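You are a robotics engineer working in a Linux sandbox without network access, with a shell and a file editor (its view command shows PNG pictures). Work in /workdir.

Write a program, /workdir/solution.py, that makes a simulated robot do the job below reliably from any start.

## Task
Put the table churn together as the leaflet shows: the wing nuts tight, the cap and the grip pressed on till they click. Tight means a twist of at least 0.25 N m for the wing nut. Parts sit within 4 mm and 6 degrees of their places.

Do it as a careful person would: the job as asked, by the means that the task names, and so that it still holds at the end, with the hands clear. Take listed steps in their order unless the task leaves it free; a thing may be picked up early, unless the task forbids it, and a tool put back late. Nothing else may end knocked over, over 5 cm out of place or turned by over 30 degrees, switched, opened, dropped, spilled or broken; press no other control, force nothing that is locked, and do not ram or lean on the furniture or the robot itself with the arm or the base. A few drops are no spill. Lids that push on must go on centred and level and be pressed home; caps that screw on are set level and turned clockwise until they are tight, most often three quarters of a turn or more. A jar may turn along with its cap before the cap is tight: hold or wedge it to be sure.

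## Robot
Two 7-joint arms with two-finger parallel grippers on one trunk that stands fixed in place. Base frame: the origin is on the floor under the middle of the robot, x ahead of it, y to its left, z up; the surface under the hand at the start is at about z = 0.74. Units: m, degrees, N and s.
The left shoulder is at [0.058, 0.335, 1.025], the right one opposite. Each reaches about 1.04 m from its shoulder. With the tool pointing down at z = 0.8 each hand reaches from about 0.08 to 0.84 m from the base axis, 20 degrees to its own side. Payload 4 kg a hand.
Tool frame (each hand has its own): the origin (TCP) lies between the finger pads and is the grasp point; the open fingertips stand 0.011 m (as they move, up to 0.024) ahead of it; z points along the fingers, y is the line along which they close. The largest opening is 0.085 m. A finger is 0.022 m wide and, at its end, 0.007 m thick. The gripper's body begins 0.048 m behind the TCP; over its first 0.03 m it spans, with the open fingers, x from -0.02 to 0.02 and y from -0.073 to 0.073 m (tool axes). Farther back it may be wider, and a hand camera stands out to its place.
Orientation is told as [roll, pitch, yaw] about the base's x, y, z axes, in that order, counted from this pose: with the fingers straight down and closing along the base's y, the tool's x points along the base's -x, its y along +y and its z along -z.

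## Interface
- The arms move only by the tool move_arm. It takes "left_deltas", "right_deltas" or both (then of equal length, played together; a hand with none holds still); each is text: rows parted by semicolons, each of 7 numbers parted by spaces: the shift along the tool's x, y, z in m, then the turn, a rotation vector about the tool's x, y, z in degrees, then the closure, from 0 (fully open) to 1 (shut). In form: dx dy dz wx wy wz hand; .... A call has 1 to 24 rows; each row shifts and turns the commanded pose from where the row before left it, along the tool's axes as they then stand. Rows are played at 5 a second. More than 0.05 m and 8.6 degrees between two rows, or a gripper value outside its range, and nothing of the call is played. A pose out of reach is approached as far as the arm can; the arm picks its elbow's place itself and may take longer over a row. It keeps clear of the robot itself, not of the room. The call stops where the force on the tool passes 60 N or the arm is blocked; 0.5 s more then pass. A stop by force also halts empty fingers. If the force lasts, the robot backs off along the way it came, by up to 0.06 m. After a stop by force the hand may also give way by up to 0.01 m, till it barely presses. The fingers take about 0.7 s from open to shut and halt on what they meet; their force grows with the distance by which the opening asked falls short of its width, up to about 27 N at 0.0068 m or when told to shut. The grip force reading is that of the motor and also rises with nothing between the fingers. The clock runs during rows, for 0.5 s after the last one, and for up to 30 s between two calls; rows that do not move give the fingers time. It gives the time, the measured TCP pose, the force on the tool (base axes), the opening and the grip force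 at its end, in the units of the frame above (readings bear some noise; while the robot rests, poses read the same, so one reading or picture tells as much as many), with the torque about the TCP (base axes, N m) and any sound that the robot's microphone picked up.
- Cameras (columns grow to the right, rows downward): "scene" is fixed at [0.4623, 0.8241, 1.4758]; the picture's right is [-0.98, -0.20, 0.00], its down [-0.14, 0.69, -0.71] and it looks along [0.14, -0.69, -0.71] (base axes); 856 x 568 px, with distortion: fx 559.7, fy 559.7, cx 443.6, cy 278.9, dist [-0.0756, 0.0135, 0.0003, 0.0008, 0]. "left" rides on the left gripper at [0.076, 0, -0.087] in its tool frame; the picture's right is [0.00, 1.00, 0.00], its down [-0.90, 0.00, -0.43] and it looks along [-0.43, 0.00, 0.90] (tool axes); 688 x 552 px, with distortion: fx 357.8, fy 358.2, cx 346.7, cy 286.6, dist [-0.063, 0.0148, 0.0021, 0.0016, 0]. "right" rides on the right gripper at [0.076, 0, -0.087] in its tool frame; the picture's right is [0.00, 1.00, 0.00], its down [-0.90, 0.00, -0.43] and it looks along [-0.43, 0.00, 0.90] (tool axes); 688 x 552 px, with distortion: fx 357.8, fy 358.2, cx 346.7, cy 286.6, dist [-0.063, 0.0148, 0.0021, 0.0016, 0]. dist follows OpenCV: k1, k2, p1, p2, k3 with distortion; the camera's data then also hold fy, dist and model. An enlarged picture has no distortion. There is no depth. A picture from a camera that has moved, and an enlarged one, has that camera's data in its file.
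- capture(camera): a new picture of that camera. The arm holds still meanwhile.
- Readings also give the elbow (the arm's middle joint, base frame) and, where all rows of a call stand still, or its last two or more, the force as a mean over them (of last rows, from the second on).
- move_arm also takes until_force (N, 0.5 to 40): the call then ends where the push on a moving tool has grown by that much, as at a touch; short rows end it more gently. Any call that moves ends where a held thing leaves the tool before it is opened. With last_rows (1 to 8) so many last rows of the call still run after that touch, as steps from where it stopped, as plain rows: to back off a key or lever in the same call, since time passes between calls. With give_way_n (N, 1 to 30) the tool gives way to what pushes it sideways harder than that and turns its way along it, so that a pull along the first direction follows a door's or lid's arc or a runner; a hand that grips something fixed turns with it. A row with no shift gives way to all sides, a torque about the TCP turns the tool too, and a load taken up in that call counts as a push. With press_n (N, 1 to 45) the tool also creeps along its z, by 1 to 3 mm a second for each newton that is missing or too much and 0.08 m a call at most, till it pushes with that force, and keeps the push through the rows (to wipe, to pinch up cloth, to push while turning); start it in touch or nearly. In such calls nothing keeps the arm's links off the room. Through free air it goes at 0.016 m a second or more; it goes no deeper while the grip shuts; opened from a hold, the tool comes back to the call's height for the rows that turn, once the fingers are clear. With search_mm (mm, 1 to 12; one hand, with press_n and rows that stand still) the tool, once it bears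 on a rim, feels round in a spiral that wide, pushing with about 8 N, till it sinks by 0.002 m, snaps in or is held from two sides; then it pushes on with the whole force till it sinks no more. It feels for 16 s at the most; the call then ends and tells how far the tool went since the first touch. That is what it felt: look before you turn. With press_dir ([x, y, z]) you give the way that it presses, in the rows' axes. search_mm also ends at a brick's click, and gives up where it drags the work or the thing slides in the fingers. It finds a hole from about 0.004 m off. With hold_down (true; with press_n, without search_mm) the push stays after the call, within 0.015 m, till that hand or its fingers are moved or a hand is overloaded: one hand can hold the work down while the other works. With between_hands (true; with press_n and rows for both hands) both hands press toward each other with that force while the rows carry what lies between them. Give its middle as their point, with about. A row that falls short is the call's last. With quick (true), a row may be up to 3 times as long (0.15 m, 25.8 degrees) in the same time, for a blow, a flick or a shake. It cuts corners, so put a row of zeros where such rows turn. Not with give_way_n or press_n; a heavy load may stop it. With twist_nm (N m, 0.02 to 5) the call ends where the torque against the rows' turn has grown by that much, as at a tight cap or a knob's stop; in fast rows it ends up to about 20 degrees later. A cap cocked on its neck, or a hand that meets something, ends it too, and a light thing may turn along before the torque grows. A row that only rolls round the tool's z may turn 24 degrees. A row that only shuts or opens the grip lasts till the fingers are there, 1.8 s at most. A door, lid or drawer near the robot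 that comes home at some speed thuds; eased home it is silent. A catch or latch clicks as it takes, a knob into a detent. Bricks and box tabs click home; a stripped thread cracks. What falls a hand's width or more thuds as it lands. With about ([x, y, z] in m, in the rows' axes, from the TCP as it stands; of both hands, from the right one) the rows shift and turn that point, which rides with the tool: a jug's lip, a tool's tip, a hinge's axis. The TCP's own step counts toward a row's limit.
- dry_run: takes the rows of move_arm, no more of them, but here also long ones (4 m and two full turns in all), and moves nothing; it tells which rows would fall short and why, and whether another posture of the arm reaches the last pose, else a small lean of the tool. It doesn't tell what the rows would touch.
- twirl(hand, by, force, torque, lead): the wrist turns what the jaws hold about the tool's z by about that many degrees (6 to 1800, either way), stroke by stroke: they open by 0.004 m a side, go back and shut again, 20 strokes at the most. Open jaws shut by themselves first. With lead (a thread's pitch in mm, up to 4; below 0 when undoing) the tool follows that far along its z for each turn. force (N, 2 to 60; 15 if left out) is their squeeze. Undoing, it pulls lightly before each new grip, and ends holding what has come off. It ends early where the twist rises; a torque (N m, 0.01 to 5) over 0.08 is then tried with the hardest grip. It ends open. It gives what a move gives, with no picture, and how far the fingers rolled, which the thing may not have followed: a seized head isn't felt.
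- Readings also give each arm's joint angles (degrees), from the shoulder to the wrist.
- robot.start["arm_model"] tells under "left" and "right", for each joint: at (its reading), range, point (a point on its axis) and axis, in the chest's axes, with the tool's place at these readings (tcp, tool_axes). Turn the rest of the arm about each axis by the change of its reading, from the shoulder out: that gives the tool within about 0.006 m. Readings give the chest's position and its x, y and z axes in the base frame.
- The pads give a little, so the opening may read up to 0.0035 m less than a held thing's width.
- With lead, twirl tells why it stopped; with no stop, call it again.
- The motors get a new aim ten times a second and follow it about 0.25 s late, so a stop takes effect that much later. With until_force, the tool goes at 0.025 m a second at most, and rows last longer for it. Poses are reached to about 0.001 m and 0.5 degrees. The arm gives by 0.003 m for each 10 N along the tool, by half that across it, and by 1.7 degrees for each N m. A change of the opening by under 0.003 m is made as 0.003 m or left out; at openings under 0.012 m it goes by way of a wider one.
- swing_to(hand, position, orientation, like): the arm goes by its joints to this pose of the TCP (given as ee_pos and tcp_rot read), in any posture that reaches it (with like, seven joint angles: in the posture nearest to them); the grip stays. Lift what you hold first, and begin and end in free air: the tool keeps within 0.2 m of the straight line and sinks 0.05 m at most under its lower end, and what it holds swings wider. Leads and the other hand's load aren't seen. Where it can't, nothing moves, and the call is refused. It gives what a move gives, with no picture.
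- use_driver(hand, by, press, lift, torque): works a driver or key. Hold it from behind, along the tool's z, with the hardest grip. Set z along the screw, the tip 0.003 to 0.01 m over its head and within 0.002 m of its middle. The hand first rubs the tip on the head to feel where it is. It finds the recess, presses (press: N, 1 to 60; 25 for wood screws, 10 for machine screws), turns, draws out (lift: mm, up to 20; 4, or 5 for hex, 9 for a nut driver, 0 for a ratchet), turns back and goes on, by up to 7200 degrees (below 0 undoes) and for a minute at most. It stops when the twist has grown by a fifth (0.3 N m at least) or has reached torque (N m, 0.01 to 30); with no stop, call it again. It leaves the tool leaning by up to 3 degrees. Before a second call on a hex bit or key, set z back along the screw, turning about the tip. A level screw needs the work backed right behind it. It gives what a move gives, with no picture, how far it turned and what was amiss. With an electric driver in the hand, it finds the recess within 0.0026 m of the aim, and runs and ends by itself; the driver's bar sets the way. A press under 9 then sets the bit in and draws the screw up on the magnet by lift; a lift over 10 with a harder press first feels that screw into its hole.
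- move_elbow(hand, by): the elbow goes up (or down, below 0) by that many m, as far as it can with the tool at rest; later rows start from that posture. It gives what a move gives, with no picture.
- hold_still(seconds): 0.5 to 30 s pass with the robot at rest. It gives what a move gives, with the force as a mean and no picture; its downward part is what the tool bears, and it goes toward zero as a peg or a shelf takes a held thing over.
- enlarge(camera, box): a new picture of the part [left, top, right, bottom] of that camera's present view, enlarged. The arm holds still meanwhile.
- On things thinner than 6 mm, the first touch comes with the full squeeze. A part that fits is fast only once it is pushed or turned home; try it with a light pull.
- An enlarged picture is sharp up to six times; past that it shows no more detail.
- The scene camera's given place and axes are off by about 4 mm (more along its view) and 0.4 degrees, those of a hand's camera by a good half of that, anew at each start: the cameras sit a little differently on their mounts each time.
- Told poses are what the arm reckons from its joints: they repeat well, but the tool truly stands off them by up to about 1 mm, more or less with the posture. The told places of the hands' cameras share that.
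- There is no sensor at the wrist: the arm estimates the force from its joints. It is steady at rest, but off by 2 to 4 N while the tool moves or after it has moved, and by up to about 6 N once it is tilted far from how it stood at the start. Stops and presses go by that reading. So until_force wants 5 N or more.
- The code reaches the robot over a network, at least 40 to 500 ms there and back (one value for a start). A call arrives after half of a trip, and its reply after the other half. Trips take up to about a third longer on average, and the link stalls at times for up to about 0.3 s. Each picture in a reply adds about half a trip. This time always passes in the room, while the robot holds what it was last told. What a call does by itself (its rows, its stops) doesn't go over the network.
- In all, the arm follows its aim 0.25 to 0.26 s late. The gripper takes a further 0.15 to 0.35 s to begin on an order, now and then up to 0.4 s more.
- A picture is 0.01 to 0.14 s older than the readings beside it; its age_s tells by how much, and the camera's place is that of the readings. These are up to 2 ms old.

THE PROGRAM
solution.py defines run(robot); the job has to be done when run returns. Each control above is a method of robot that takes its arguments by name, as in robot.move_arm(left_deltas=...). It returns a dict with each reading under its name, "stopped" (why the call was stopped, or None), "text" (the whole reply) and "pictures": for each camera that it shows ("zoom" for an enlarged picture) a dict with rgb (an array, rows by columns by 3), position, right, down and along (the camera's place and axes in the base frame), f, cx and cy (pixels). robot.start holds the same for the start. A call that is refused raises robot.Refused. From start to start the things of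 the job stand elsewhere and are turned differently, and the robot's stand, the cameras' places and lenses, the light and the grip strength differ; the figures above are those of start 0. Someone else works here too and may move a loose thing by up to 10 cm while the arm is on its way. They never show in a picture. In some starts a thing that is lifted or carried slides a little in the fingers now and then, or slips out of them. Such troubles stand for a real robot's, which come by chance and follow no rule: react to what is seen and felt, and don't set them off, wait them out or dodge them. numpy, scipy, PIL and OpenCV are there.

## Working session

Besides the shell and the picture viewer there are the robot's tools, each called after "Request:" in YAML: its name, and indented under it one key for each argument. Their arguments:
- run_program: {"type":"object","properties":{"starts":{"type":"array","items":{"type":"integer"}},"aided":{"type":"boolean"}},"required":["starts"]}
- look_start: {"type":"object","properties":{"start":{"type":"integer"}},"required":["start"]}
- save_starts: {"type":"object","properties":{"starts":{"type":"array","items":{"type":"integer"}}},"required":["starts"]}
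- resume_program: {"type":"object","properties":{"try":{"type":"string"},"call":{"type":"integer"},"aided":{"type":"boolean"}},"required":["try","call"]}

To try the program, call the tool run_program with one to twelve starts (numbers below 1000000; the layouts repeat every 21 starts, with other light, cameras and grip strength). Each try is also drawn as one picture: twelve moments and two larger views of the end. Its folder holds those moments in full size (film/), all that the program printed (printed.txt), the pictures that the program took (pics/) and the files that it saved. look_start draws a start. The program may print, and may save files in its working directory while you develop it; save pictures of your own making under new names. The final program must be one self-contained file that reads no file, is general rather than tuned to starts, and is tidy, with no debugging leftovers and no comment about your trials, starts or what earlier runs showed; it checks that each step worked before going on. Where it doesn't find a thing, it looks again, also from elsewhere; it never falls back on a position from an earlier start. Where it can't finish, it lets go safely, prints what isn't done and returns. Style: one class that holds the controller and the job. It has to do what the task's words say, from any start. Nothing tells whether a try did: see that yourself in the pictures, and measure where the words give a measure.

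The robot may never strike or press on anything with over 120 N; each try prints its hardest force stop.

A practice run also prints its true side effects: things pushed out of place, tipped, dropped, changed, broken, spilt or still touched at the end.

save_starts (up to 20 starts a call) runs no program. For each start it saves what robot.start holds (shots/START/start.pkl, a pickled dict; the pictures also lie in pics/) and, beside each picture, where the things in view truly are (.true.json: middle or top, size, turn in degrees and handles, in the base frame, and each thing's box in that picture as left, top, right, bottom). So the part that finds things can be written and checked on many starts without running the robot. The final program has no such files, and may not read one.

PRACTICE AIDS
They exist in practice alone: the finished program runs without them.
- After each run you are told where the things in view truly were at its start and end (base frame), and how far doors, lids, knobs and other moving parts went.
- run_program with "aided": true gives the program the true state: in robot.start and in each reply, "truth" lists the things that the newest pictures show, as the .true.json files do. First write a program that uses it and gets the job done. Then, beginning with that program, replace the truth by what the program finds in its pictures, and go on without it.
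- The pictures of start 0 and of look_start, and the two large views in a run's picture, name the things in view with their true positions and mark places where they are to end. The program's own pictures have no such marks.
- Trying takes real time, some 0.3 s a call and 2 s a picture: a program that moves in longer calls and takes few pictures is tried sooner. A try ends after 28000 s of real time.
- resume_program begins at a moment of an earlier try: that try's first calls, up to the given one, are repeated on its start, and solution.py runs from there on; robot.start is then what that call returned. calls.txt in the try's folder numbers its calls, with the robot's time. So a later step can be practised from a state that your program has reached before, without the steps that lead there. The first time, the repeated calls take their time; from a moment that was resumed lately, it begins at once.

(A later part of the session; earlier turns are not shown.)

```bash
cd /workdir && cat src/b_parts.py
```

```text
def fingertip(opening):
    """How far the fingertips stand ahead of the TCP."""
    return 0.024 - 0.013 * ((opening - 0.01) / 0.075) ** 2


@lru_cache(maxsize=None)
def gripper(millimetres):
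    """The fingers, their links and the palm in the tool frame, a little oversize."""
    tip, half = fingertip(millimetres / 1000) * 1000, millimetres / 2
    pieces = [block("black", (-33, 33), (-30, 30), (-85, -63))]
    for side in (1, -1):
        pad = [(x, half + y, tip - z) for x in (-11.8, 11.8) for y, z in ((-0.8, -0.5), (8, -0.5), (14, 16), (14, 40), (-0.8, 40))]
        link = [(x, half + y, tip - z) for x in (-15, 15) for y, z in ((4, 34), (14, 33), (33, 54))]
        link += [(x, y, z) for x in (-21, 21) for y, z in ((half + 1, tip - 46), (4, -72), (half + 34, -80))]
        pieces += [solid("black", np.array(corners) * [1, side, 1]) for corners in (pad, link)]
    return shape(*pieces)


WRIST_AND_CAMERA = shape(lathe("black", (45, -300), (45, -75)), block("black", (40, 102), (-28, 28), (-125, -62)))


# ---------------------------------------------------------------- the churn

def vanes(xs, zs):
    return [block("steel", xs, (-1.9, 1.9), zs), block("steel", (-1.9, 1.9), xs, zs)]


def stud(x, foot):
    return lathe("steel", (4, foot), (4, 167.6), (3, 170), x=x)


SHAFT_END = (solid("steel", np.vstack([square(4.3, 134), square(4.3, 148.5), square(3, 151)])),
             lathe("steel", (3, 151), (3, 161.5), (1.5, 164)))
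SHAPES = {
    "tub": shape(lathe("yellow", (72, 0), (81, 115), bore=72), hole("yellow", circle(71.9, 115)),
                 lathe("steel", (53, 29.3), (53, 29.6), bore=46.5), hole("steel", circle(46.5, 29.6)),
                 *[block("red", (side * 79.2, side * 102.4), (-10.4, 10.4), (74, 142.5)) for side in (1, -1)],
                 stud(93, 142.5), stud(-93, 142.5)),
    "can": shape(lathe("steel", (44.9, 0), (44.9, 105), bore=41.9), hole("steel", circle(41.9, 105))),
    "dasher": shape(lathe("steel", (6, 0), (6, 134)), *SHAFT_END, *vanes((-30.8, 30.8), (0, 12.7)),
                    *vanes((-30.8, 30.8), (36.6, 43.8)), *vanes((-30.8, 30.8), (68.6, 79.8)),
                    *vanes((30.8, 39.8), (0, 79.8)), *vanes((-39.8, -30.8), (0, 79.8))),
    "lid": shape(lathe("blue", (40, 0), (41, 8)), lathe("blue", (46.9, 8), (46.9, 11)),
                 lathe("blue", (14.9, 11), (14.9, 27)), hole("blue", circle(6.9, 27))),
    "bridge": shape(plate("red", [(a * x, b * y) for x, y in ((106, 9), (100, 14), (7, 19.8))
                                  for a in (1, -1) for b in (1, -1)], 14),
                    *[hole("red", circle(radius, 14, x)) for radius, x in ((6.9, 0), (4.75, 93), (4.75, -93))]),
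    "nut": shape(lathe("brass", (9, 0), (9, 10.5)), hole("brass", circle(4.4, 10.5)), hole("brass", circle(4.4, 0), -1),
                 *[solid("brass", [(side * x, y, z) for y in (2, -2) for x, z in
                                   ((7, 2.2), (16.5, 6), (18.9, 19.3), (12.9, 19.3), (7, 10.5))]) for side in (1, -1)]),
    "crank": shape(plate("black", np.vstack([circle(14, 0, sides=12), circle(11, 0, 55, sides=12)]), 15),
                   hole("black", square(4.65, 15)), hole("black", square(4.65, 0), -1),
                   lathe("steel", (4, 15), (4, 42.8), (2.5, 45), x=55)),
    "cap": shape(lathe("blue", (11, 0), (11, 12), (10.2, 14.7), (5, 16))),
    "grip": shape(lathe("brown", (12.5, 0), (12.5, 34.5), (11.8, 39.5), (10.2, 43), (7.5, 46))),
    "stud": shape(stud(0, 156)),
    "shaft end": shape(*SHAFT_END),
}


def part(model, hand, period, step, seat, width=0.0, tips=0.0, opening=0.0):
    """period: the turn after which it looks the same (0 if round). step: the grid it is sought on.
    seat: its foot above the table when fitted. It is held where it is this wide, with the
    fingertips this far above its foot, and the fingers come down at this opening."""
    return Record(model=SHAPES[model], hand=hand, period=period, step=step, seat=seat,
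                  width=width, tips=tips, opening=opening)


PARTS = {
    "tub": part("tub", "left", 180, 0.006, 0.0),
    "can": part("can", "left", 0, 0.004, 0.014, 0.003, 0.077, 0.03),
    "dasher": part("dasher", "left", 90, 0.004, 0.018, 0.012, 0.108, 0.04),
    "lid": part("lid", "left", 0, 0.005, 0.111, 0.0298, 0.014, 0.055),
    "bridge": part("bridge", "right", 180, 0.005, 0.142, 0.0396, 0.003, 0.062),
    "first nut": part("nut", "right", 180, 0.002, 0.156, 0.018, 0.003, 0.036),
    "second nut": part("nut", "right", 180, 0.002, 0.156, 0.018, 0.003, 0.036),
    "crank": part("crank", "right", 360, 0.003, 0.156, 0.028, 0.003, 0.046),
    "cap": part("cap", "right", 0, 0.003, 0.171, 0.022, 0.004, 0.04),
    "grip": part("grip", "right", 0, 0.003, 0.171, 0.025, 0.02, 0.043),
}
STUD_AT = {"first nut": 0.093, "second nut": -0.093}
CRANK_THROW = 0.055
THREAD_PITCH = 0.0012
TABLE = 0.74
ARM = 0.722
HAND = 0.3095
SIDES = {"left": 1, "right": -1}


def nearest_twin(name, pose, other):
    """Of the poses in which a part looks the same as in this one, that which is turned least from the other."""
    turn = heading(inv(other) @ pose)
    period = PARTS[name].period
    return pose @ frame(yaw=(wrap(turn, period) if period else 0) - turn)


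def pitch_allowed(pitch):
    """Whether the hand can work near the table at this pitch; below 0 its camera hangs low."""
    return -44 < pitch < 72
```

```bash
cd /workdir && cat src/c_vision.py
```

```text
# ---------------------------------------------------------------- pictures

def edge_field(image):
    """Per pixel the squared colour gradient as a complex number (twice its angle), and its energy."""
    soft = cv2.GaussianBlur(image, (0, 0), 0.9)
    slope = (cv2.Sobel(soft, cv2.CV_32F, 1, 0) + 1j * cv2.Sobel(soft, cv2.CV_32F, 0, 1)) / 8
    return (slope ** 2).sum(axis=2), (np.abs(slope) ** 2).sum(axis=2)


def colour_maps(image):
    """How well each pixel fits each of COLOURS, from 0 to 1."""
    hue, saturation, value = cv2.split(cv2.cvtColor(cv2.GaussianBlur(image, (0, 0), 0.7) / 255, cv2.COLOR_RGB2HSV))

    def ramp(values, none, full):
        return np.clip((values - none) / (full - none), 0, 1)

    def tint(middle, width, pale, full):
        off = np.abs((hue - middle + 180) % 360 - 180)
        return ramp(off, width + 8, width) * ramp(saturation, pale, full)

    return np.stack([tint(2, 11, 0.3, 0.6), tint(215, 18, 0.33, 0.55), tint(47, 11, 0.3, 0.6), tint(40, 8, 0.3, 0.7),
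                     tint(17, 9, 0.15, 0.55), ramp(value, 0.3, 0.18), ramp(saturation, 0.6, 0.25) * ramp(value, 0.08, 0.17),
                     np.maximum(tint(42, 13, 0.27, 0.45), tint(48, 13, 0.04, 0.22) * ramp(value, 0.85, 0.95))])


def make_view(picture, tool, opening):
    """A picture without distortion, with the camera's pose and the gripper that stands in it."""
    rgb = np.ascontiguousarray(picture["rgb"])
    lens = np.array([[picture["f"], 0, picture["cx"]], [0, picture.get("fy", picture["f"]), picture["cy"]], [0, 0, 1]])
    if np.any(picture.get("dist", 0)):
        rgb = cv2.undistort(rgb, lens, np.array(picture["dist"], float))
    camera = np.eye(4)
    camera[:3] = np.c_[picture["right"], picture["down"], picture["along"], picture["position"]]
    image = rgb.astype(np.float32)
    field = edge_field(image)[0]
    return Record(image=image, lens=lens, tool=tool, mount=inv(tool) @ camera, camera=camera,
                  edges=np.dstack([field.real, field.imag]), bodies=[(gripper(round(opening * 1000)), tool)], levels={})


def mount_frame(view):
    """The tool's axes at the camera's place: the frame in which the camera's mount is corrected."""
    return view.tool @ frame(view.mount[:3, 3])


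def correct(view, mount_error):
    pivot = mount_frame(view)
    view.camera = pivot @ nudge(mount_error) @ inv(pivot) @ view.tool @ view.mount
    return view


def project(view, points):
    """Pixels as complex numbers, column + i row."""
    local = (points - view.camera[:3, 3]) @ view.camera[:3, :3] @ view.lens.T
    return (local[..., 0] + 1j * local[..., 1]) / np.maximum(local[..., 2], 1e-3)


def inside(view, pixels, margin=2):
    height, width = view.image.shape[:2]
    return ((pixels.real > margin) & (pixels.real < width - 1 - margin)
            & (pixels.imag > margin) & (pixels.imag < height - 1 - margin))


def outline(view, model, pose, others=()):
    """The model's edges as they would show: points, pixels, outward normals, weights and colours."""
    points = carry(pose, model.points)
    along, face1, face2 = (model.rows[:, k:k + 3] @ pose[:3, :3].T for k in (3, 6, 9))
    sight = view.camera[:3, 3] - points
    front1, front2 = (face1 * sight).sum(axis=1) > 0, (face2 * sight).sum(axis=1) > 0
    sharp = (face1 * face2).sum(axis=1) < 0.9
    keep = np.flatnonzero((front1 != front2) | (sharp & front1))
    keep = keep[~hidden(points[keep], view.camera[:3, 3], [(model, pose), *others])]
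    points, pixels = points[keep], project(view, points[keep])
    stretch = project(view, points + along[keep]) - pixels
    normals = 1j * stretch / (np.abs(stretch) + 1e-9)
    outward = project(view, points + 1e-4 * (face1 + face2)[keep]) - pixels
    normals *= np.where((outward * normals.conj()).real < 0, -1, 1)
    return Record(points=points, pixels=pixels, normals=normals, colours=model.colours[keep],
                  weights=np.minimum(np.abs(stretch), 8) * np.where((front1 != front2)[keep], 1, 0.5))


def pick(record, keep):
    return Record(**{name: values[keep] for name, values in vars(record).items()})


def edge_offsets(view, seen, reach):
    """How far along each normal the picture's edge lies (pixels), and how clear it is (0 to 1)."""
    steps = np.arange(-reach - 0.5, reach + 0.75, 0.5)
    spots = seen.pixels[:, None] + seen.normals[:, None] * steps
    field = cv2.remap(view.edges, spots.real.astype(np.float32), spots.imag.astype(np.float32), cv2.INTER_LINEAR) @ [1, 1j]
    strength = np.sqrt(np.maximum((field * seen.normals[:, None].conj() ** 2).real, 0))
    middle = strength[:, 1:-1]
    peaks = (middle >= strength[:, :-2]) & (middle >= strength[:, 2:])
    merit = peaks * np.log1p(middle / 2) * np.exp(-(steps[1:-1] / reach) ** 2)
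    best, index = merit.argmax(axis=1) + 1, np.arange(len(merit))
    before, top, after = (strength[index, np.clip(best + k, 0, len(steps) - 1)] for k in (-2, 0, 2))
    fraction = np.clip((before - after) / np.minimum(2 * (before + after - 2 * top), -1e-6), -0.5, 0.5)
    return steps[best] + fraction, peaks.any(axis=1) * top ** 2 / (top ** 2 + 2.5 ** 2)


def slopes(view, seen, pivot):
    """Pixels that each edge point moves along its normal per unit shift and turn of the pivot frame."""
    axes, arms = pivot[:3, :3], seen.points - pivot[:3, 3]
    per_shift = np.stack([((project(view, seen.points + 1e-5 * axis) - seen.pixels) * seen.normals.conj()).real / 1e-5
                          for axis in np.eye(3)], axis=1)
    return np.c_[per_shift @ axes, np.cross(arms, per_shift) @ axes]


def level(view, shrink):
    """The view shrunk by a whole factor, with its colours and a broad edge field for searching."""
    if shrink not in view.levels:
        image = cv2.resize(view.image, None, fx=1 / shrink, fy=1 / shrink, interpolation=cv2.INTER_AREA)
        lens = np.array([[1, 0, 0.5 - shrink / 2], [0, 1, 0.5 - shrink / 2], [0, 0, shrink]]) @ view.lens / shrink
        field, energy = edge_field(image)
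        real, imag, energy = (cv2.GaussianBlur(plane, (0, 0), 1.1) for plane in (field.real, field.imag, energy))
        small = Record(image=image, lens=lens, camera=view.camera, edges=(real + 1j * imag) / (energy + 6))
        free = np.zeros(image.shape[:2], np.uint8)
        free[1:-1, 1:-1] = 1
        for model, pose in view.bodies:
            for piece in model.solids:
                pixels = project(small, carry(pose, piece.corners))
                cv2.fillConvexPoly(free, cv2.convexHull(np.c_[pixels.real, pixels.imag].round().astype(np.int32)), 0)
        small.colours = colour_maps(image) * free
        view.levels[shrink] = small
    view.levels[shrink].camera = view.camera
    return view.levels[shrink]


def lookup(view, pixels):
    height, width = view.image.shape[:2]
    return (np.clip(pixels.imag + 0.5, 0, height - 1).astype(int), np.clip(pixels.real + 0.5, 0, width - 1).astype(int))


def pixels_per_metre(view, point):
    return view.lens[0, 0] / max((point - view.camera[:3, 3]) @ view.camera[:3, 2], 0.03)


def visible(view, model, pose, others):
    seen = outline(view, model, pose, [*view.bodies, *others])
    return pick(seen, inside(view, seen.pixels, 4))


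def best_match(view, model, poses, shifts, step, others=None):
    """(score, pose) of the shifted pose whose edges best lie on picture edges of the right colour.

    With others (bodies that may hide it), only what is in sight at the unshifted pose counts."""
    small = level(view, max(1, round(step * pixels_per_metre(view, carry(poses[0], model.middle)) / 2.5)))
    best = (0.0, poses[0])
    for pose in poses:
        seen = outline(view, model, pose) if others is None else visible(view, model, pose, others)
        if len(seen.points) < 12:
            continue
        total = np.cumsum(seen.weights)
        seen = pick(seen, np.searchsorted(total, (np.arange(90) + 0.5) / 90 * total[-1]))
        pixels = project(small, seen.points + shifts[:, None])
        colour = small.colours[(seen.colours, *lookup(small, pixels - 1.5 * seen.normals))]
        edge = (small.edges[lookup(small, pixels)] * seen.normals.conj() ** 2).real
        scores = (colour * np.maximum(edge, 0)).mean(axis=1)
        if scores.max() > best[0]:
            best = (scores.max(), frame(shifts[scores.argmax()]) @ pose)
    return best


def residuals(view, model, pose, reach, others=()):
    """The visible edge points, how far off (pixels) the picture's edges lie, and the weight of each."""
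    seen = visible(view, model, pose, others)
    if not len(seen.points):
        return seen, np.zeros(0), np.zeros(0)
    reach = max(2, round(reach * pixels_per_metre(view, seen.points.mean(axis=0))))
    offsets, clear = edge_offsets(view, seen, reach)
    return seen, offsets, seen.weights / 8 * clear / (1 + (offsets / (0.35 * reach)) ** 2) ** 2


def refine(view, model, pose, pivot, leeway, others=()):
    """The pose at which the model's edges lie on the picture's.

    leeway tells how far it may plausibly move along (mm) and about (degrees) the pivot's axes."""
    stiffness, moved, start = 1 / np.r_[np.divide(leeway[:3], 1000), np.radians(leeway[3:])] ** 2, np.zeros(6), pose
    for reach in (0.003, 0.002, 0.0015, 0.001, 0.0007, 0.0005):
        seen, offsets, weights = residuals(view, model, pose, reach, others)
        rates = slopes(view, seen, pivot)
        moved += np.linalg.solve(np.diag(stiffness) + rates.T @ (rates * weights[:, None]),
                                 rates.T @ (weights * offsets) - stiffness * moved)
        pose = pivot @ nudge(moved) @ inv(pivot) @ start
    return pose


def support(view, model, pose, others=()):
    """The share of the model's visible edges that the picture shows in place and in colour."""
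    seen = visible(view, model, pose, others)
    if len(seen.points) < 12:
        return 0.0
    near = max(1.0, 0.0004 * pixels_per_metre(view, seen.points.mean(axis=0)))
    offsets, clear = edge_offsets(view, seen, round(near) + 1)
    full = level(view, 1)
    colour = full.colours[(seen.colours, *lookup(full, seen.pixels - (near + 0.7) * seen.normals))]
    return float(np.average(clear * (np.abs(offsets) < near) * np.sqrt(colour), weights=seen.weights))


def settle(view, model, pose, pivot, span, leeway, others=()):
    """(support, pose) of the best fit near a pose; span is the range tried along (mm) and about (degrees)
    the pivot's axes before the pose is refined."""
    step = 0.0015
    turn_step = np.degrees(5 * step / model.size)
    poses = [pivot @ nudge(np.r_[0, 0, 0, np.radians(turn)]) @ inv(pivot) @ pose for turn in grid(turn_step, *span[3:])]
    shifts = grid(step, *np.divide(span[:3], 1000)) @ pivot[:3, :3].T
    fits = []
    for start in (pose, best_match(view, model, poses, shifts, step, others)[1]):
        fitted = refine(view, model, start, start @ inv(pose) @ pivot, leeway, others)
        fits.append((support(view, model, fitted, others), fitted))
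    return max(fits, key=lambda fit: fit[0])


def search(view, model, rests, step, places):
    """(support, pose) of the likeliest of the places for a part, the best first.

    rests are the ways it may lie, as poses with its middle above the origin."""
    small, found = level(view, 2), []
    pixels = project(small, places + [0, 0, carry(rests[0], model.middle)[2]])
    spread = max(3, round(0.6 * model.size * pixels_per_metre(small, places.mean(axis=0))))
    presence = cv2.blur(small.colours[model.colours[0]] ** 8, (spread, spread))
    places = places[inside(small, pixels) & (presence[lookup(small, pixels)] > 0.05)]
    cells = np.round(places[:, :2] / 0.1)
    for cell in np.unique(cells, axis=0):
        here = places[(cells == cell).all(axis=1)]
        centre = here.mean(axis=0)
        found.append(best_match(view, model, [frame(centre) @ rest for rest in rests], here - centre, step))
    fits = []
    for score, pose in sorted(found, key=lambda entry: -entry[0])[:4]:
        span = (step * 1000, step * 1000, 0, 0, 0, np.degrees(3 * step / model.size) if len(rests) > 1 else 0)
        share, pose = settle(view, model, pose, frame(carry(pose, model.middle)), span, (9, 9, 1.5, 0.01, 0.01, 9))
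        shown = len(visible(view, model, pose, ()).points) / max(1, len(outline(view, model, pose).points))
        fits.append((share * min(1.0, shown / 0.7), pose))
    return sorted(fits, key=lambda fit: -fit[0])


def calibrate(views, model, poses):
    """The error of the camera's mount and the model's pose, from views of it with the tool at several turns."""
    turns = np.vstack([np.c_[np.eye(2), -view.tool[:2, :2]] for view in views])
    plain = np.linalg.lstsq(turns, np.concatenate([pose[:2, 3] for pose in poses]), rcond=None)[0]
    error = np.r_[plain[2:], np.mean([pose[2, 3] for pose in poses]) - TABLE, 0, 0, 0]
    pose = frame((*plain[:2], TABLE), heading(poses[0]))
    stiffness = 1 / np.r_[[0.002] * 3, [0.003] * 3, 1, 1, 1] ** 2
    for reach in (0.003, 0.002, 0.002, 0.0015, 0.001, 0.0007, 0.0005):
        normal, pull = np.diag(stiffness), -stiffness * np.r_[error, 0, 0, 0]
        for view in views:
            seen, offsets, weights = residuals(correct(view, error), model, pose, reach)
            rates = np.c_[-slopes(view, seen, mount_frame(view)), slopes(view, seen, pose)[:, [0, 1, 5]]]
            normal, pull = normal + rates.T @ (rates * weights[:, None]), pull + rates.T @ (weights * offsets)
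        change = np.linalg.solve(normal, pull)
        error, pose = error + change[:6], pose @ nudge(np.r_[change[6:8], 0, 0, 0, change[8]])
    return error, pose
```

```bash
cd /workdir && wc src/d_job.py && sed -n 1,420p src/d_job.py
```

```text
  825  5102 44557 src/d_job.py


# ---------------------------------------------------------------- the controller and the job

class ChurnAssembler:
    """Drives both arms through the job. A step that goes wrong raises RuntimeError and is tried again."""

    def __init__(self, robot):
        self.robot = robot
        self.readings = dict(robot.start)
        self.heard = ""
        self.working = "right"    # the hand that is not parked
        self.closure = {hand: 0.0 for hand in SIDES}
        self.mount_error = {hand: np.zeros(6) for hand in SIDES}
        self.whole_view = {}
        self.tub = None
        self.homes = {}           # part: where it was first seen
        self.loose = {}           # part: its pose where it was last seen
        self.held = {}            # hand: (part, its pose in the tool frame)
        self.fitted = {}          # part: its pose in the tub's frame
        self.done = set()

    # ------------------------------------------------------------ arms

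    def take(self, reply):
        self.readings.update(reply)
        self.heard += str(reply.get("heard") or "")
        return reply

    def tool(self, hand):
        roll, pitch, yaw = self.readings[f"{hand}_tcp_rot"]
        return frame(self.readings[f"{hand}_ee_pos"], yaw, pitch, roll) @ DOWN

    def opening(self, hand):
        return self.readings[f"{hand}_opening"]

    def push(self, hand):
        return self.readings[f"{hand}_contact_force"][2]

    def twist(self, hand):
        return self.readings[f"{hand}_moment"][2]

    @staticmethod
    def to_wrist(hand, pose):
        """From the shoulder to the wrist."""
        return pose[:3, 3] - HAND * pose[:3, 2] - [0.058, 0.335 * SIDES[hand], 1.025]

    def bearing(self, hand, pose):
        x, y, _ = self.to_wrist(hand, pose)
        return np.degrees(np.arctan2(y, x))

    def wind(self, hand, pose, about=160):
        """How far the wrist is turned in a pose; it can go from about -10 to 330 degrees."""
        return about + wrap(SIDES[hand] * (heading(pose) - self.bearing(hand, pose)) - about)

    def pointing(self, hand, place, wind, pitch=0.0):
        """The tool pointing down at a place, or pitched from that, with the wrist turned that far."""
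        return frame(place, self.bearing(hand, frame(place) @ DOWN) + SIDES[hand] * wind, pitch) @ DOWN

    def strain(self, hand, pose):
        """How far (m) a pose lies outside of what the arm does with ease."""
        arm, wind = self.to_wrist(hand, pose), self.wind(hand, pose)
        return (max(0.0, np.linalg.norm(arm) - ARM) + max(0.0, 0.3 - np.hypot(*arm[:2]))
                + max(0.0, -wind, wind - 320) * 0.001)

    def within_reach(self, hand, pose):
        """The pose, drawn in level toward the shoulder if the arm is too short for it."""
        arm = self.to_wrist(hand, pose)
        share = min(1.0, np.sqrt(max((ARM + 0.008) ** 2 - arm[2] ** 2, 0.01)) / np.hypot(*arm[:2]))
        return frame(arm * [share - 1, share - 1, 0]) @ pose

    def play(self, hand, rows, **limits):
        """Plays rows of shifts and turns; tells whether they ran to their end."""
        for first in range(0, len(rows), 24):
            text = "; ".join(" ".join(f"{value:.5f}" for value in (*row, self.closure[hand])) for row in rows[first:first + 24])
            if self.take(self.robot.move_arm(**{f"{hand}_deltas": text}, **limits))["stopped"]:
                return False
        return True

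    def move(self, hand, *goals, step=0.035, **limits):
        """Goes straight from goal to goal, turning the way that the wrist allows."""
        def terms(pose, about):
            roll, pitch, yaw = Rotation.from_matrix((pose @ DOWN)[:3, :3]).as_euler("xyz", degrees=True)
            wound = self.bearing(hand, pose) + SIDES[hand] * self.wind(hand, pose, about)
            return np.r_[pose[:3, 3], wound + wrap(yaw - wound), pitch, roll]

        pose, rows = self.tool(hand), []
        start = terms(pose, np.clip(170 - self.readings[f"{hand}_joint angles"][6], 120, 200))
        for goal in goals:
            end = terms(goal, 160)
            count = int(np.ceil(max(np.linalg.norm(end[:3] - start[:3]) / step, np.abs(end[3:] - start[3:]).sum() / 8, 1)))
            for between in np.linspace(start, end, count + 1)[1:]:
                following = self.within_reach(hand, frame(between[:3], *between[3:]) @ DOWN)
                change, pose = inv(pose) @ following, following
                rows.append(np.r_[change[:3, 3], Rotation.from_matrix(change[:3, :3]).as_rotvec(degrees=True)])
            rows.append(np.zeros(6))
            start = end
        return self.play(hand, rows, **limits)

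    def go(self, hand, *goals, exact=False):
        """A move through free air; with exact, what is left of the way is made up."""
        for _ in range(3 if exact else 1):
            if not self.move(hand, *goals):
                raise RuntimeError(f"the {hand} arm stopped: {self.readings['stopped']}")
            goals = goals[-1:]
            left = inv(self.tool(hand)) @ goals[0]
            shift, turn = np.linalg.norm(left[:3, 3]), Rotation.from_matrix(left[:3, :3]).magnitude()
            if not exact or shift < 0.0007 and turn < 0.008:
                return
        if shift > 0.004 or turn > 0.04:
            raise RuntimeError(f"the {hand} arm does not reach its aim")

    def safe_height(self, hand, pose):
        """The TCP's height at which the hand, turned as in the pose, and its load pass over everything."""
        top = max([TABLE + 0.17] + [carry(place, model.points)[:, 2].max() for model, place in self.assembly()])
        bodies = [(gripper(0), pose), (WRIST_AND_CAMERA, pose), *self.load(hand, pose)]
        return top + 0.012 + pose[2, 3] - min(lowest(*body) for body in bodies)

    def above(self, hand, pose):
        return raised(pose, max(0.0, self.safe_height(hand, pose) - pose[2, 3]))

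    def travel(self, hand, goal, exact=False):
        """Up, across and down, with the other hand out of the way."""
        if self.working == OTHER[hand]:
            self.park(OTHER[hand])
        self.working, start = hand, self.tool(hand)
        height = max(self.safe_height(hand, start), self.safe_height(hand, goal))
        over = [raised(pose, height - pose[2, 3]) for pose in (start, goal) if pose[2, 3] < height - 0.002]
        self.go(hand, *over, goal, exact=exact)

    def park(self, hand):
        self.travel(hand, self.pointing(hand, (0.47, 0.47 * SIDES[hand], 1.03), 20))
        self.working = None

    def lower(self, hand, goal, force=7):
        """Goes gently to the goal or till something is met twice; tells how far above the goal it ended."""
        left = np.inf
        for _ in range(4):
            arrived = self.move(hand, goal, step=0.005, until_force=force)
            before, left = left, self.tool(hand)[2, 3] - goal[2, 3]
            if arrived or before - left < 0.001:
                break
        return left

    def fingers(self, hand, width):
        self.closure[hand] = float(np.clip(1 - width / 0.085, 0, 1))
        self.play(hand, [np.zeros(6)])

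    def let_go(self, hand, width):
        """Opens the fingers and draws them back and up."""
        self.held.pop(hand, None)
        self.fingers(hand, width)
        back = self.tool(hand) @ frame((0, 0, -0.03))
        self.go(hand, back, self.above(hand, back))

    def clearance(self, pose, opening, spared):
        """How near (m) the hand comes to the table and to the things other than the spared part."""
        things = self.assembly(spared) + [(PARTS[name].model, place) for name, place in self.loose.items() if name != spared]
        points = carry(inv(pose), np.vstack([carry(place, model.points[::3]) for model, place in things]))
        points = points[np.hypot(*points[:, :2].T) < 0.13]
        pieces = gripper(round(opening * 1000)).solids + WRIST_AND_CAMERA.solids
        gaps = [(points @ piece.planes[:, :3].T + piece.planes[:, 3]).max(axis=1).min(initial=1.0) for piece in pieces]
        return min(*gaps, lowest(WRIST_AND_CAMERA, pose) - TABLE - 0.008)

    def effort(self, hand, name, pose):
        """What speaks against working on a part at this tool pose; under 1 it is fine."""
        squeeze = max(0.0, 0.008 - self.clearance(pose, PARTS[name].opening, name))
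        toward_leaflet = max(0.0, (carry(pose, WRIST_AND_CAMERA.points) @ [1, 0, -0.6]).max() + 0.6 * TABLE - 0.7)
        return (100 * self.strain(hand, pose) + 80 * squeeze + 5 * toward_leaflet + abs(pose[2, 1])
                + self.wind(hand, pose) / 1500)

    # ------------------------------------------------------------ looking

    def view_of(self, hand, picture):
        return correct(make_view(picture, self.tool(hand), self.opening(hand)), self.mount_error[hand])

    def look(self, hand):
        self.whole_view[hand] = self.view_of(hand, self.take(self.robot.capture(camera=hand))["pictures"][hand])
        return self.whole_view[hand]

    def look_at(self, hand, model, pose, margin=0.012):
        """A picture enlarged around a part."""
        whole = self.whole_view[hand]
        now = Record(lens=whole.lens, camera=self.tool(hand) @ whole.mount)
        pixels = project(now, carry(pose, model.points))
        border = margin * pixels_per_metre(now, carry(pose, model.middle))
        low, high = (np.array([edge(pixels.real), edge(pixels.imag)]) for edge in (np.min, np.max))
        size = np.array(whole.image.shape[1::-1])
        half = size * max(((high - low + 2 * border) / size).max(), 1 / 6) / 2
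        if half[0] > 0.4 * size[0]:
            return self.look(hand)
        middle = np.clip((low + high) / 2, half, size - half)
        box = [int(value) for value in (*(middle - half), *(middle + half))]
        return self.view_of(hand, self.take(self.robot.enlarge(camera=hand, box=box))["pictures"]["zoom"])

    def assembly(self, without=None):
        """The tub and what is on it, as (shape, pose)."""
        poses = {} if self.tub is None else {"tub": np.eye(4), **self.fitted}
        return [(PARTS[name].model, self.tub @ pose) for name, pose in poses.items() if name != without]

    def load(self, hand, tool):
        """What the hand holds, as (shape, pose) with the tool at that pose."""
        return [(PARTS[name].model, tool @ pose) for holder, (name, pose) in self.held.items() if holder == hand]

    def spot(self, view, name, centre, radius):
        """(support, pose) of the likeliest places of a loose part within radius of centre, the best first."""
        spec, fits = PARTS[name], []
        places = np.r_[centre[:2], TABLE + (0 if name == "tub" else 0.003)] + grid(spec.step, radius, radius, 0)
        if name != "tub":
            places = places[np.linalg.norm(places[:, :2] - self.tub[:2, 3], axis=1) > 0.085]
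            places = places[~hidden(places, view.camera[:3, 3], self.assembly()[:1])]
        for twin in (pose for other, pose in self.loose.items() if other != name and PARTS[other] is spec):
            places = places[np.linalg.norm(places[:, :2] - twin[:2, 3], axis=1) > 0.018]
        for lies in rests(name):
            if len(places) and not (fits and fits[0][0] > CLEAR):
                fits = sorted(fits + search(view, spec.model, lies, spec.step, places), key=lambda fit: -fit[0])
        return fits

    def confirm(self, hand, name, pose):
        """The pose of a loose part from a close look where it should be, or None."""
        model = PARTS[name].model
        view, middle, others = self.look_at(hand, model, pose), carry(pose, model.middle), self.assembly(name)
        span = (6, 6, 0, 0, 0, 8 if PARTS[name].period or lean(pose) > 45 else 0)
        share, pose = settle(view, model, pose, frame(middle), span, leeway_at(pose), others)
        if share < CLEAR:
            share, pose = max([(share, pose), *self.spot(view, name, middle, 0.012)], key=lambda fit: fit[0])
            tilted = settle(view, model, pose, frame(carry(pose, model.middle)), (3, 3, 3, 6, 6, 0), ANY_WAY, others)
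            share, pose = tilted if tilted[0] > share + 0.12 else (share, pose)
        return pose if share > FOUND else None

    def vantages(self, hand, last):
        """Poses from which to look: over the last known place, then over the table, the hand's own side first."""
        height = max(1.03 if hand == "left" else 0, self.safe_height(hand, DOWN))
        places = [(x, y * SIDES[hand], wind) for x, y, wind in (
            (0.6, 0.28, 15), (0.5, 0.38, 15), (0.7, 0.36, 15), (0.64, 0.14, 30), (0.48, 0.12, 30), (0.58, 0.54, 10),
            (0.6, 0.3, 190), (0.54, -0.05, 40), (0.55, 0.3, 110), (0.58, 0.0, 200), (0.55, 0.25, 290))]
        if last is not None:
            places = [(last[0], last[1], 20), (last[0] + 0.06, last[1], 50), *places]
        return [self.within_reach(hand, self.pointing(hand, (max(x, 0.45), y, height), wind)) for x, y, wind in places]

    def find(self, hand, name):
        """Looks for a loose part, from more and more places."""
        last = self.loose.pop(name, None)
        last = None if last is None else carry(last, PARTS[name].model.middle)
        self.fingers(hand, 0.085)
        for pose in self.vantages(hand, last):
            self.travel(hand, pose)
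            view = self.look(hand)
            for centre, radius, least in ([] if last is None else [(last, 0.02, FOUND)]) + [(pose[:3, 3], 0.26, HINTED)]:
                for share, guess in self.spot(view, name, centre, radius)[:2]:
                    found = self.confirm(hand, name, guess) if share > least else None
                    if found is not None:
                        self.note(name, found)
                        self.note_neighbours(view, name)
                        return
        raise RuntimeError(f"the {name} is nowhere to be seen")

    def note(self, name, pose):
        self.loose[name] = pose
        self.homes.setdefault(name, carry(pose, PARTS[name].model.middle))

    def note_neighbours(self, view, name):
        """Notes where the other loose parts around this one lie."""
        for other, spec in PARTS.items():
            if spec.hand == PARTS[name].hand and other not in ("tub", name, *self.fitted):
                known = [(carry(self.loose[other], spec.model.middle), 0.01)] if other in self.loose else []
                for centre, radius in known + [(self.loose[name][:3, 3], 0.22)]:
                    fits = self.spot(view, other, centre, radius)
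                    if fits and fits[0][0] > FOUND:
                        self.note(other, fits[0][1])
                        break

    def find_tub(self, hand):
        """Measures the tub from where the hand is; if it has been moved, looks for it."""
        if self.tub is not None and self.see_tub(hand, self.look(hand), self.tub):
            return
        centre = (0.56, 0.02) if self.tub is None else self.tub[:2, 3]
        for shift, wind in (((0, 0), 35), ((0.08, 0.06), 35), ((-0.08, -0.06), 35), ((0, 0), 130), ((0, 0), 220)):
            place = (*(np.add(centre, shift) * 0.8 + [0.11, 0]), max(1.07, self.safe_height(hand, self.tool(hand))))
            self.travel(hand, self.within_reach(hand, self.pointing(hand, place, wind)))
            view = self.look(hand)
            if any(self.see_tub(hand, view, found) for _, found in self.spot(view, "tub", centre, 0.22)[:2]):
                return
        raise RuntimeError("the tub is nowhere to be seen")

    def see_tub(self, hand, view, pose):
        if self.tub is not None and abs(wrap(heading(pose) - heading(self.tub))) > 90:
            pose = pose @ frame(yaw=180)
        model, merged = (SHAPES["bridged tub"], "bridge") if "bridge" in self.done else (SHAPES["tub"], None)
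        others = [(PARTS[name].model, pose @ place) for name, place in self.fitted.items() if name != merged]
        share, pose = settle(view, model, pose, pose, (7, 7, 0, 0, 0, 7), (9, 9, 1, 0.01, 0.01, 3),
                             others + self.load(hand, self.tool(hand)))
        if share > FOUND:
            self.tub = pose
        return share > FOUND

    def holds(self, hand, name):
        width = PARTS[name].width
        return max(0.0012, width - 0.005) < self.opening(hand) < width + 0.005

    def see_held(self, hand):
        """Measures how the held part sits in the fingers, in which it can slide and swing."""
        name, in_hand = self.held[hand]
        model, tool = PARTS[name].model, self.tool(hand)
        if not self.holds(hand, name):
            raise RuntimeError(f"the {name} slipped out of the fingers")
        view, pivot = self.look_at(hand, model, tool @ in_hand), tool @ frame((0, 0, 0.015))
        leeway = (5, 0.5, 5, 2 if name == "can" else 0.5, 4, 2)
        share, pose = settle(view, model, tool @ in_hand, pivot, (4, 0, 4, 0, 4, 0), leeway)
        if share < CLEAR:
            wide = settle(view, model, tool @ in_hand, pivot, (10, 0, 10, 0, 24, 0), leeway)
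            share, pose = wide if wide[0] > share + 0.05 else (share, pose)
        if share < HINTED:
            raise RuntimeError(f"the {name} does not sit in the fingers as it should")
        self.held[hand] = (name, inv(tool) @ pose)

    # ------------------------------------------------------------ getting ready

    def tub_strain(self, tub):
        """How far (m) the hardest poses of the job lie beyond easy reach with the tub at this pose."""
        work = [("left", 0, 1.06), ("right", 0, 1.01), *[("right", x, 0.965) for x in STUD_AT.values()]]
        return max(self.strain(hand, self.pointing(hand, (*carry(tub, (x, 0, 0))[:2], z), 90)) for hand, x, z in work)

    def free_table(self, view, points):
        """Which points on the table are bare wood or covered by the tub."""
        small = level(view, 2)
        pixels = project(small, points)
        bare = cv2.blur(small.colours[COLOURS.index("wood")], (3, 3))[lookup(small, pixels)] > 0.5
        churn = [(Record(solids=[Record(**{**vars(piece), "bore": 0.0}) for piece in model.solids]), pose)
                 for model, pose in self.assembly()]
        return bare & inside(small, pixels) | hidden(points + [0, 0, 0.001], view.camera[:3, 3], churn)

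    def choose_tub_place(self, view):
        """The nearest place on bare table at which both arms can work on the tub."""
        ring, options = circle(0.088, 0.0, sides=24), []
        for shift in grid(0.01, 0.24, 0.12, 0):
            way = np.r_[self.tub[:2, 3], TABLE] + np.linspace(0, 1, 6)[1:, None] * shift
            if shift[0] > 0.06 or self.free_table(view, (way[:, None] + ring).reshape(-1, 3)).mean() < 0.99:
                continue
            crowding = 1 - self.free_table(view, way[-1] + np.vstack([ring * 1.25, ring * 1.5])).mean()
            for turn in (0, -25, 25, -50, 50):
                pose = frame(shift) @ self.tub @ frame(yaw=turn)
                options.append((40 * self.tub_strain(pose) + crowding + np.linalg.norm(shift) + abs(turn) * 0.002, pose))
        return min(options, key=lambda option: option[0])[1] if options else self.tub

    def bring_tub_near(self, slack=0.004):
        """Slides the tub to where both arms reach over it."""
        if self.tub is None:
            self.find_tub("left")
        for _ in range(3):
            if self.tub_strain(self.tub) < slack:
                return
            hand = "left" if self.tub[1, 3] > 0 else "right"
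            self.fingers(hand, 0.085)
            self.travel(hand, self.pointing(hand, (0.5, self.tub[1, 3], 1.08), 25, -8))
            self.find_tub(hand)
            goal = self.choose_tub_place(self.whole_view[hand])
            if self.tub_strain(goal) > self.tub_strain(self.tub) - 0.002:
                return
            self.slide_tub(hand, goal)

    def slide_tub(self, hand, goal):
        """Pinches the tub's wall and slides it along the table."""
        opening = 0.026 if "can" in self.fitted else 0.04
        grasps = [frame(yaw=around) @ frame((TUB_WALL, 0, 0.113), flip, pitch) @ DOWN for pitch in (0, -15)
                  for around in (*range(45, 136, 15), *range(225, 316, 15)) for flip in (90, -90)]
        pull = (goal - self.tub)[:3, 3]

        def cost(grasp):
            ends = [raised(self.tub @ grasp, 0.12), goal @ grasp]
            lead = (self.tub[:3, :3] @ grasp[:3, 3]) @ pull / (np.linalg.norm(pull) + 1e-6)
            turn = abs(self.wind(hand, ends[0]) - self.wind(hand, ends[1]))
            squeeze = max(0.0, -self.clearance(self.tub @ grasp, opening, "tub")) if self.loose else 0.0
            return sum(20 * self.strain(hand, pose) for pose in ends) + (turn > 120) - lead + 30 * squeeze + abs(grasp[2, 0])

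        grasp = min(grasps, key=cost)
        self.fingers(hand, opening)
        self.travel(hand, self.above(hand, self.tub @ grasp))
        self.find_tub(hand)
        self.travel(hand, self.above(hand, self.tub @ grasp))
        if self.lower(hand, self.tub @ grasp) < 0.006:
            self.fingers(hand, 0)
            if 0.005 < self.opening(hand) < 0.016:
                self.move(hand, goal @ grasp, step=0.008)
                moved = self.tool(hand) @ inv(grasp)
                self.tub = frame((*moved[:2, 3], TABLE), heading(moved))
        self.let_go(hand, opening)
        self.fingers(hand, 0.085)
        self.travel(hand, self.pointing(hand, (*self.tub[:2, 3], 1.04), 35))
        self.find_tub(hand)

    def calibrate_camera(self, hand):
        """Finds how the hand's camera sits on its mount by looking into the tub at four turns of the wrist."""
        self.bring_tub_near(0.012)
        self.mount_error[hand] = np.zeros(6)
        self.fingers(hand, 0.085)
        self.travel(hand, self.pointing(hand, (*self.tub[:2, 3], 1.02), 20))
        self.find_tub(hand)
        views, poses, place = [], [], (*self.tub[:2, 3], 0.97)
        for wind in (20, 110, 200, 290):
            self.go(hand, self.pointing(hand, place, wind))
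            views.append(self.look(hand))
            if not self.see_tub(hand, views[-1], self.tub):
                raise RuntimeError("the tub did not stay in view")
            poses.append(self.tub)
        error, pose = calibrate(views, SHAPES["tub"], poses)
        if min(support(correct(view, error), SHAPES["tub"], pose) for view in views) < FOUND:
            raise RuntimeError(f"the {hand} camera's views of the tub do not agree")
        self.mount_error[hand], self.tub = error, pose

    # ------------------------------------------------------------ picking up

    @staticmethod
    def grasps(name, pose, slants):
        """Tool poses that close the fingers on a part at this pose, slanted to its axis by each of these angles."""
        spec, tools = PARTS[name], []
        turns = range(0, 360, {0: 15, 90: 45}.get(spec.period, 180))
        pinches = [frame(yaw=turn) @ frame((0, side, spec.pinch))
                   for turn in turns for side in ((CAN_WALL, -CAN_WALL) if name == "can" else (0,))]
        floor = lowest(spec.model, pose) + 0.002
```

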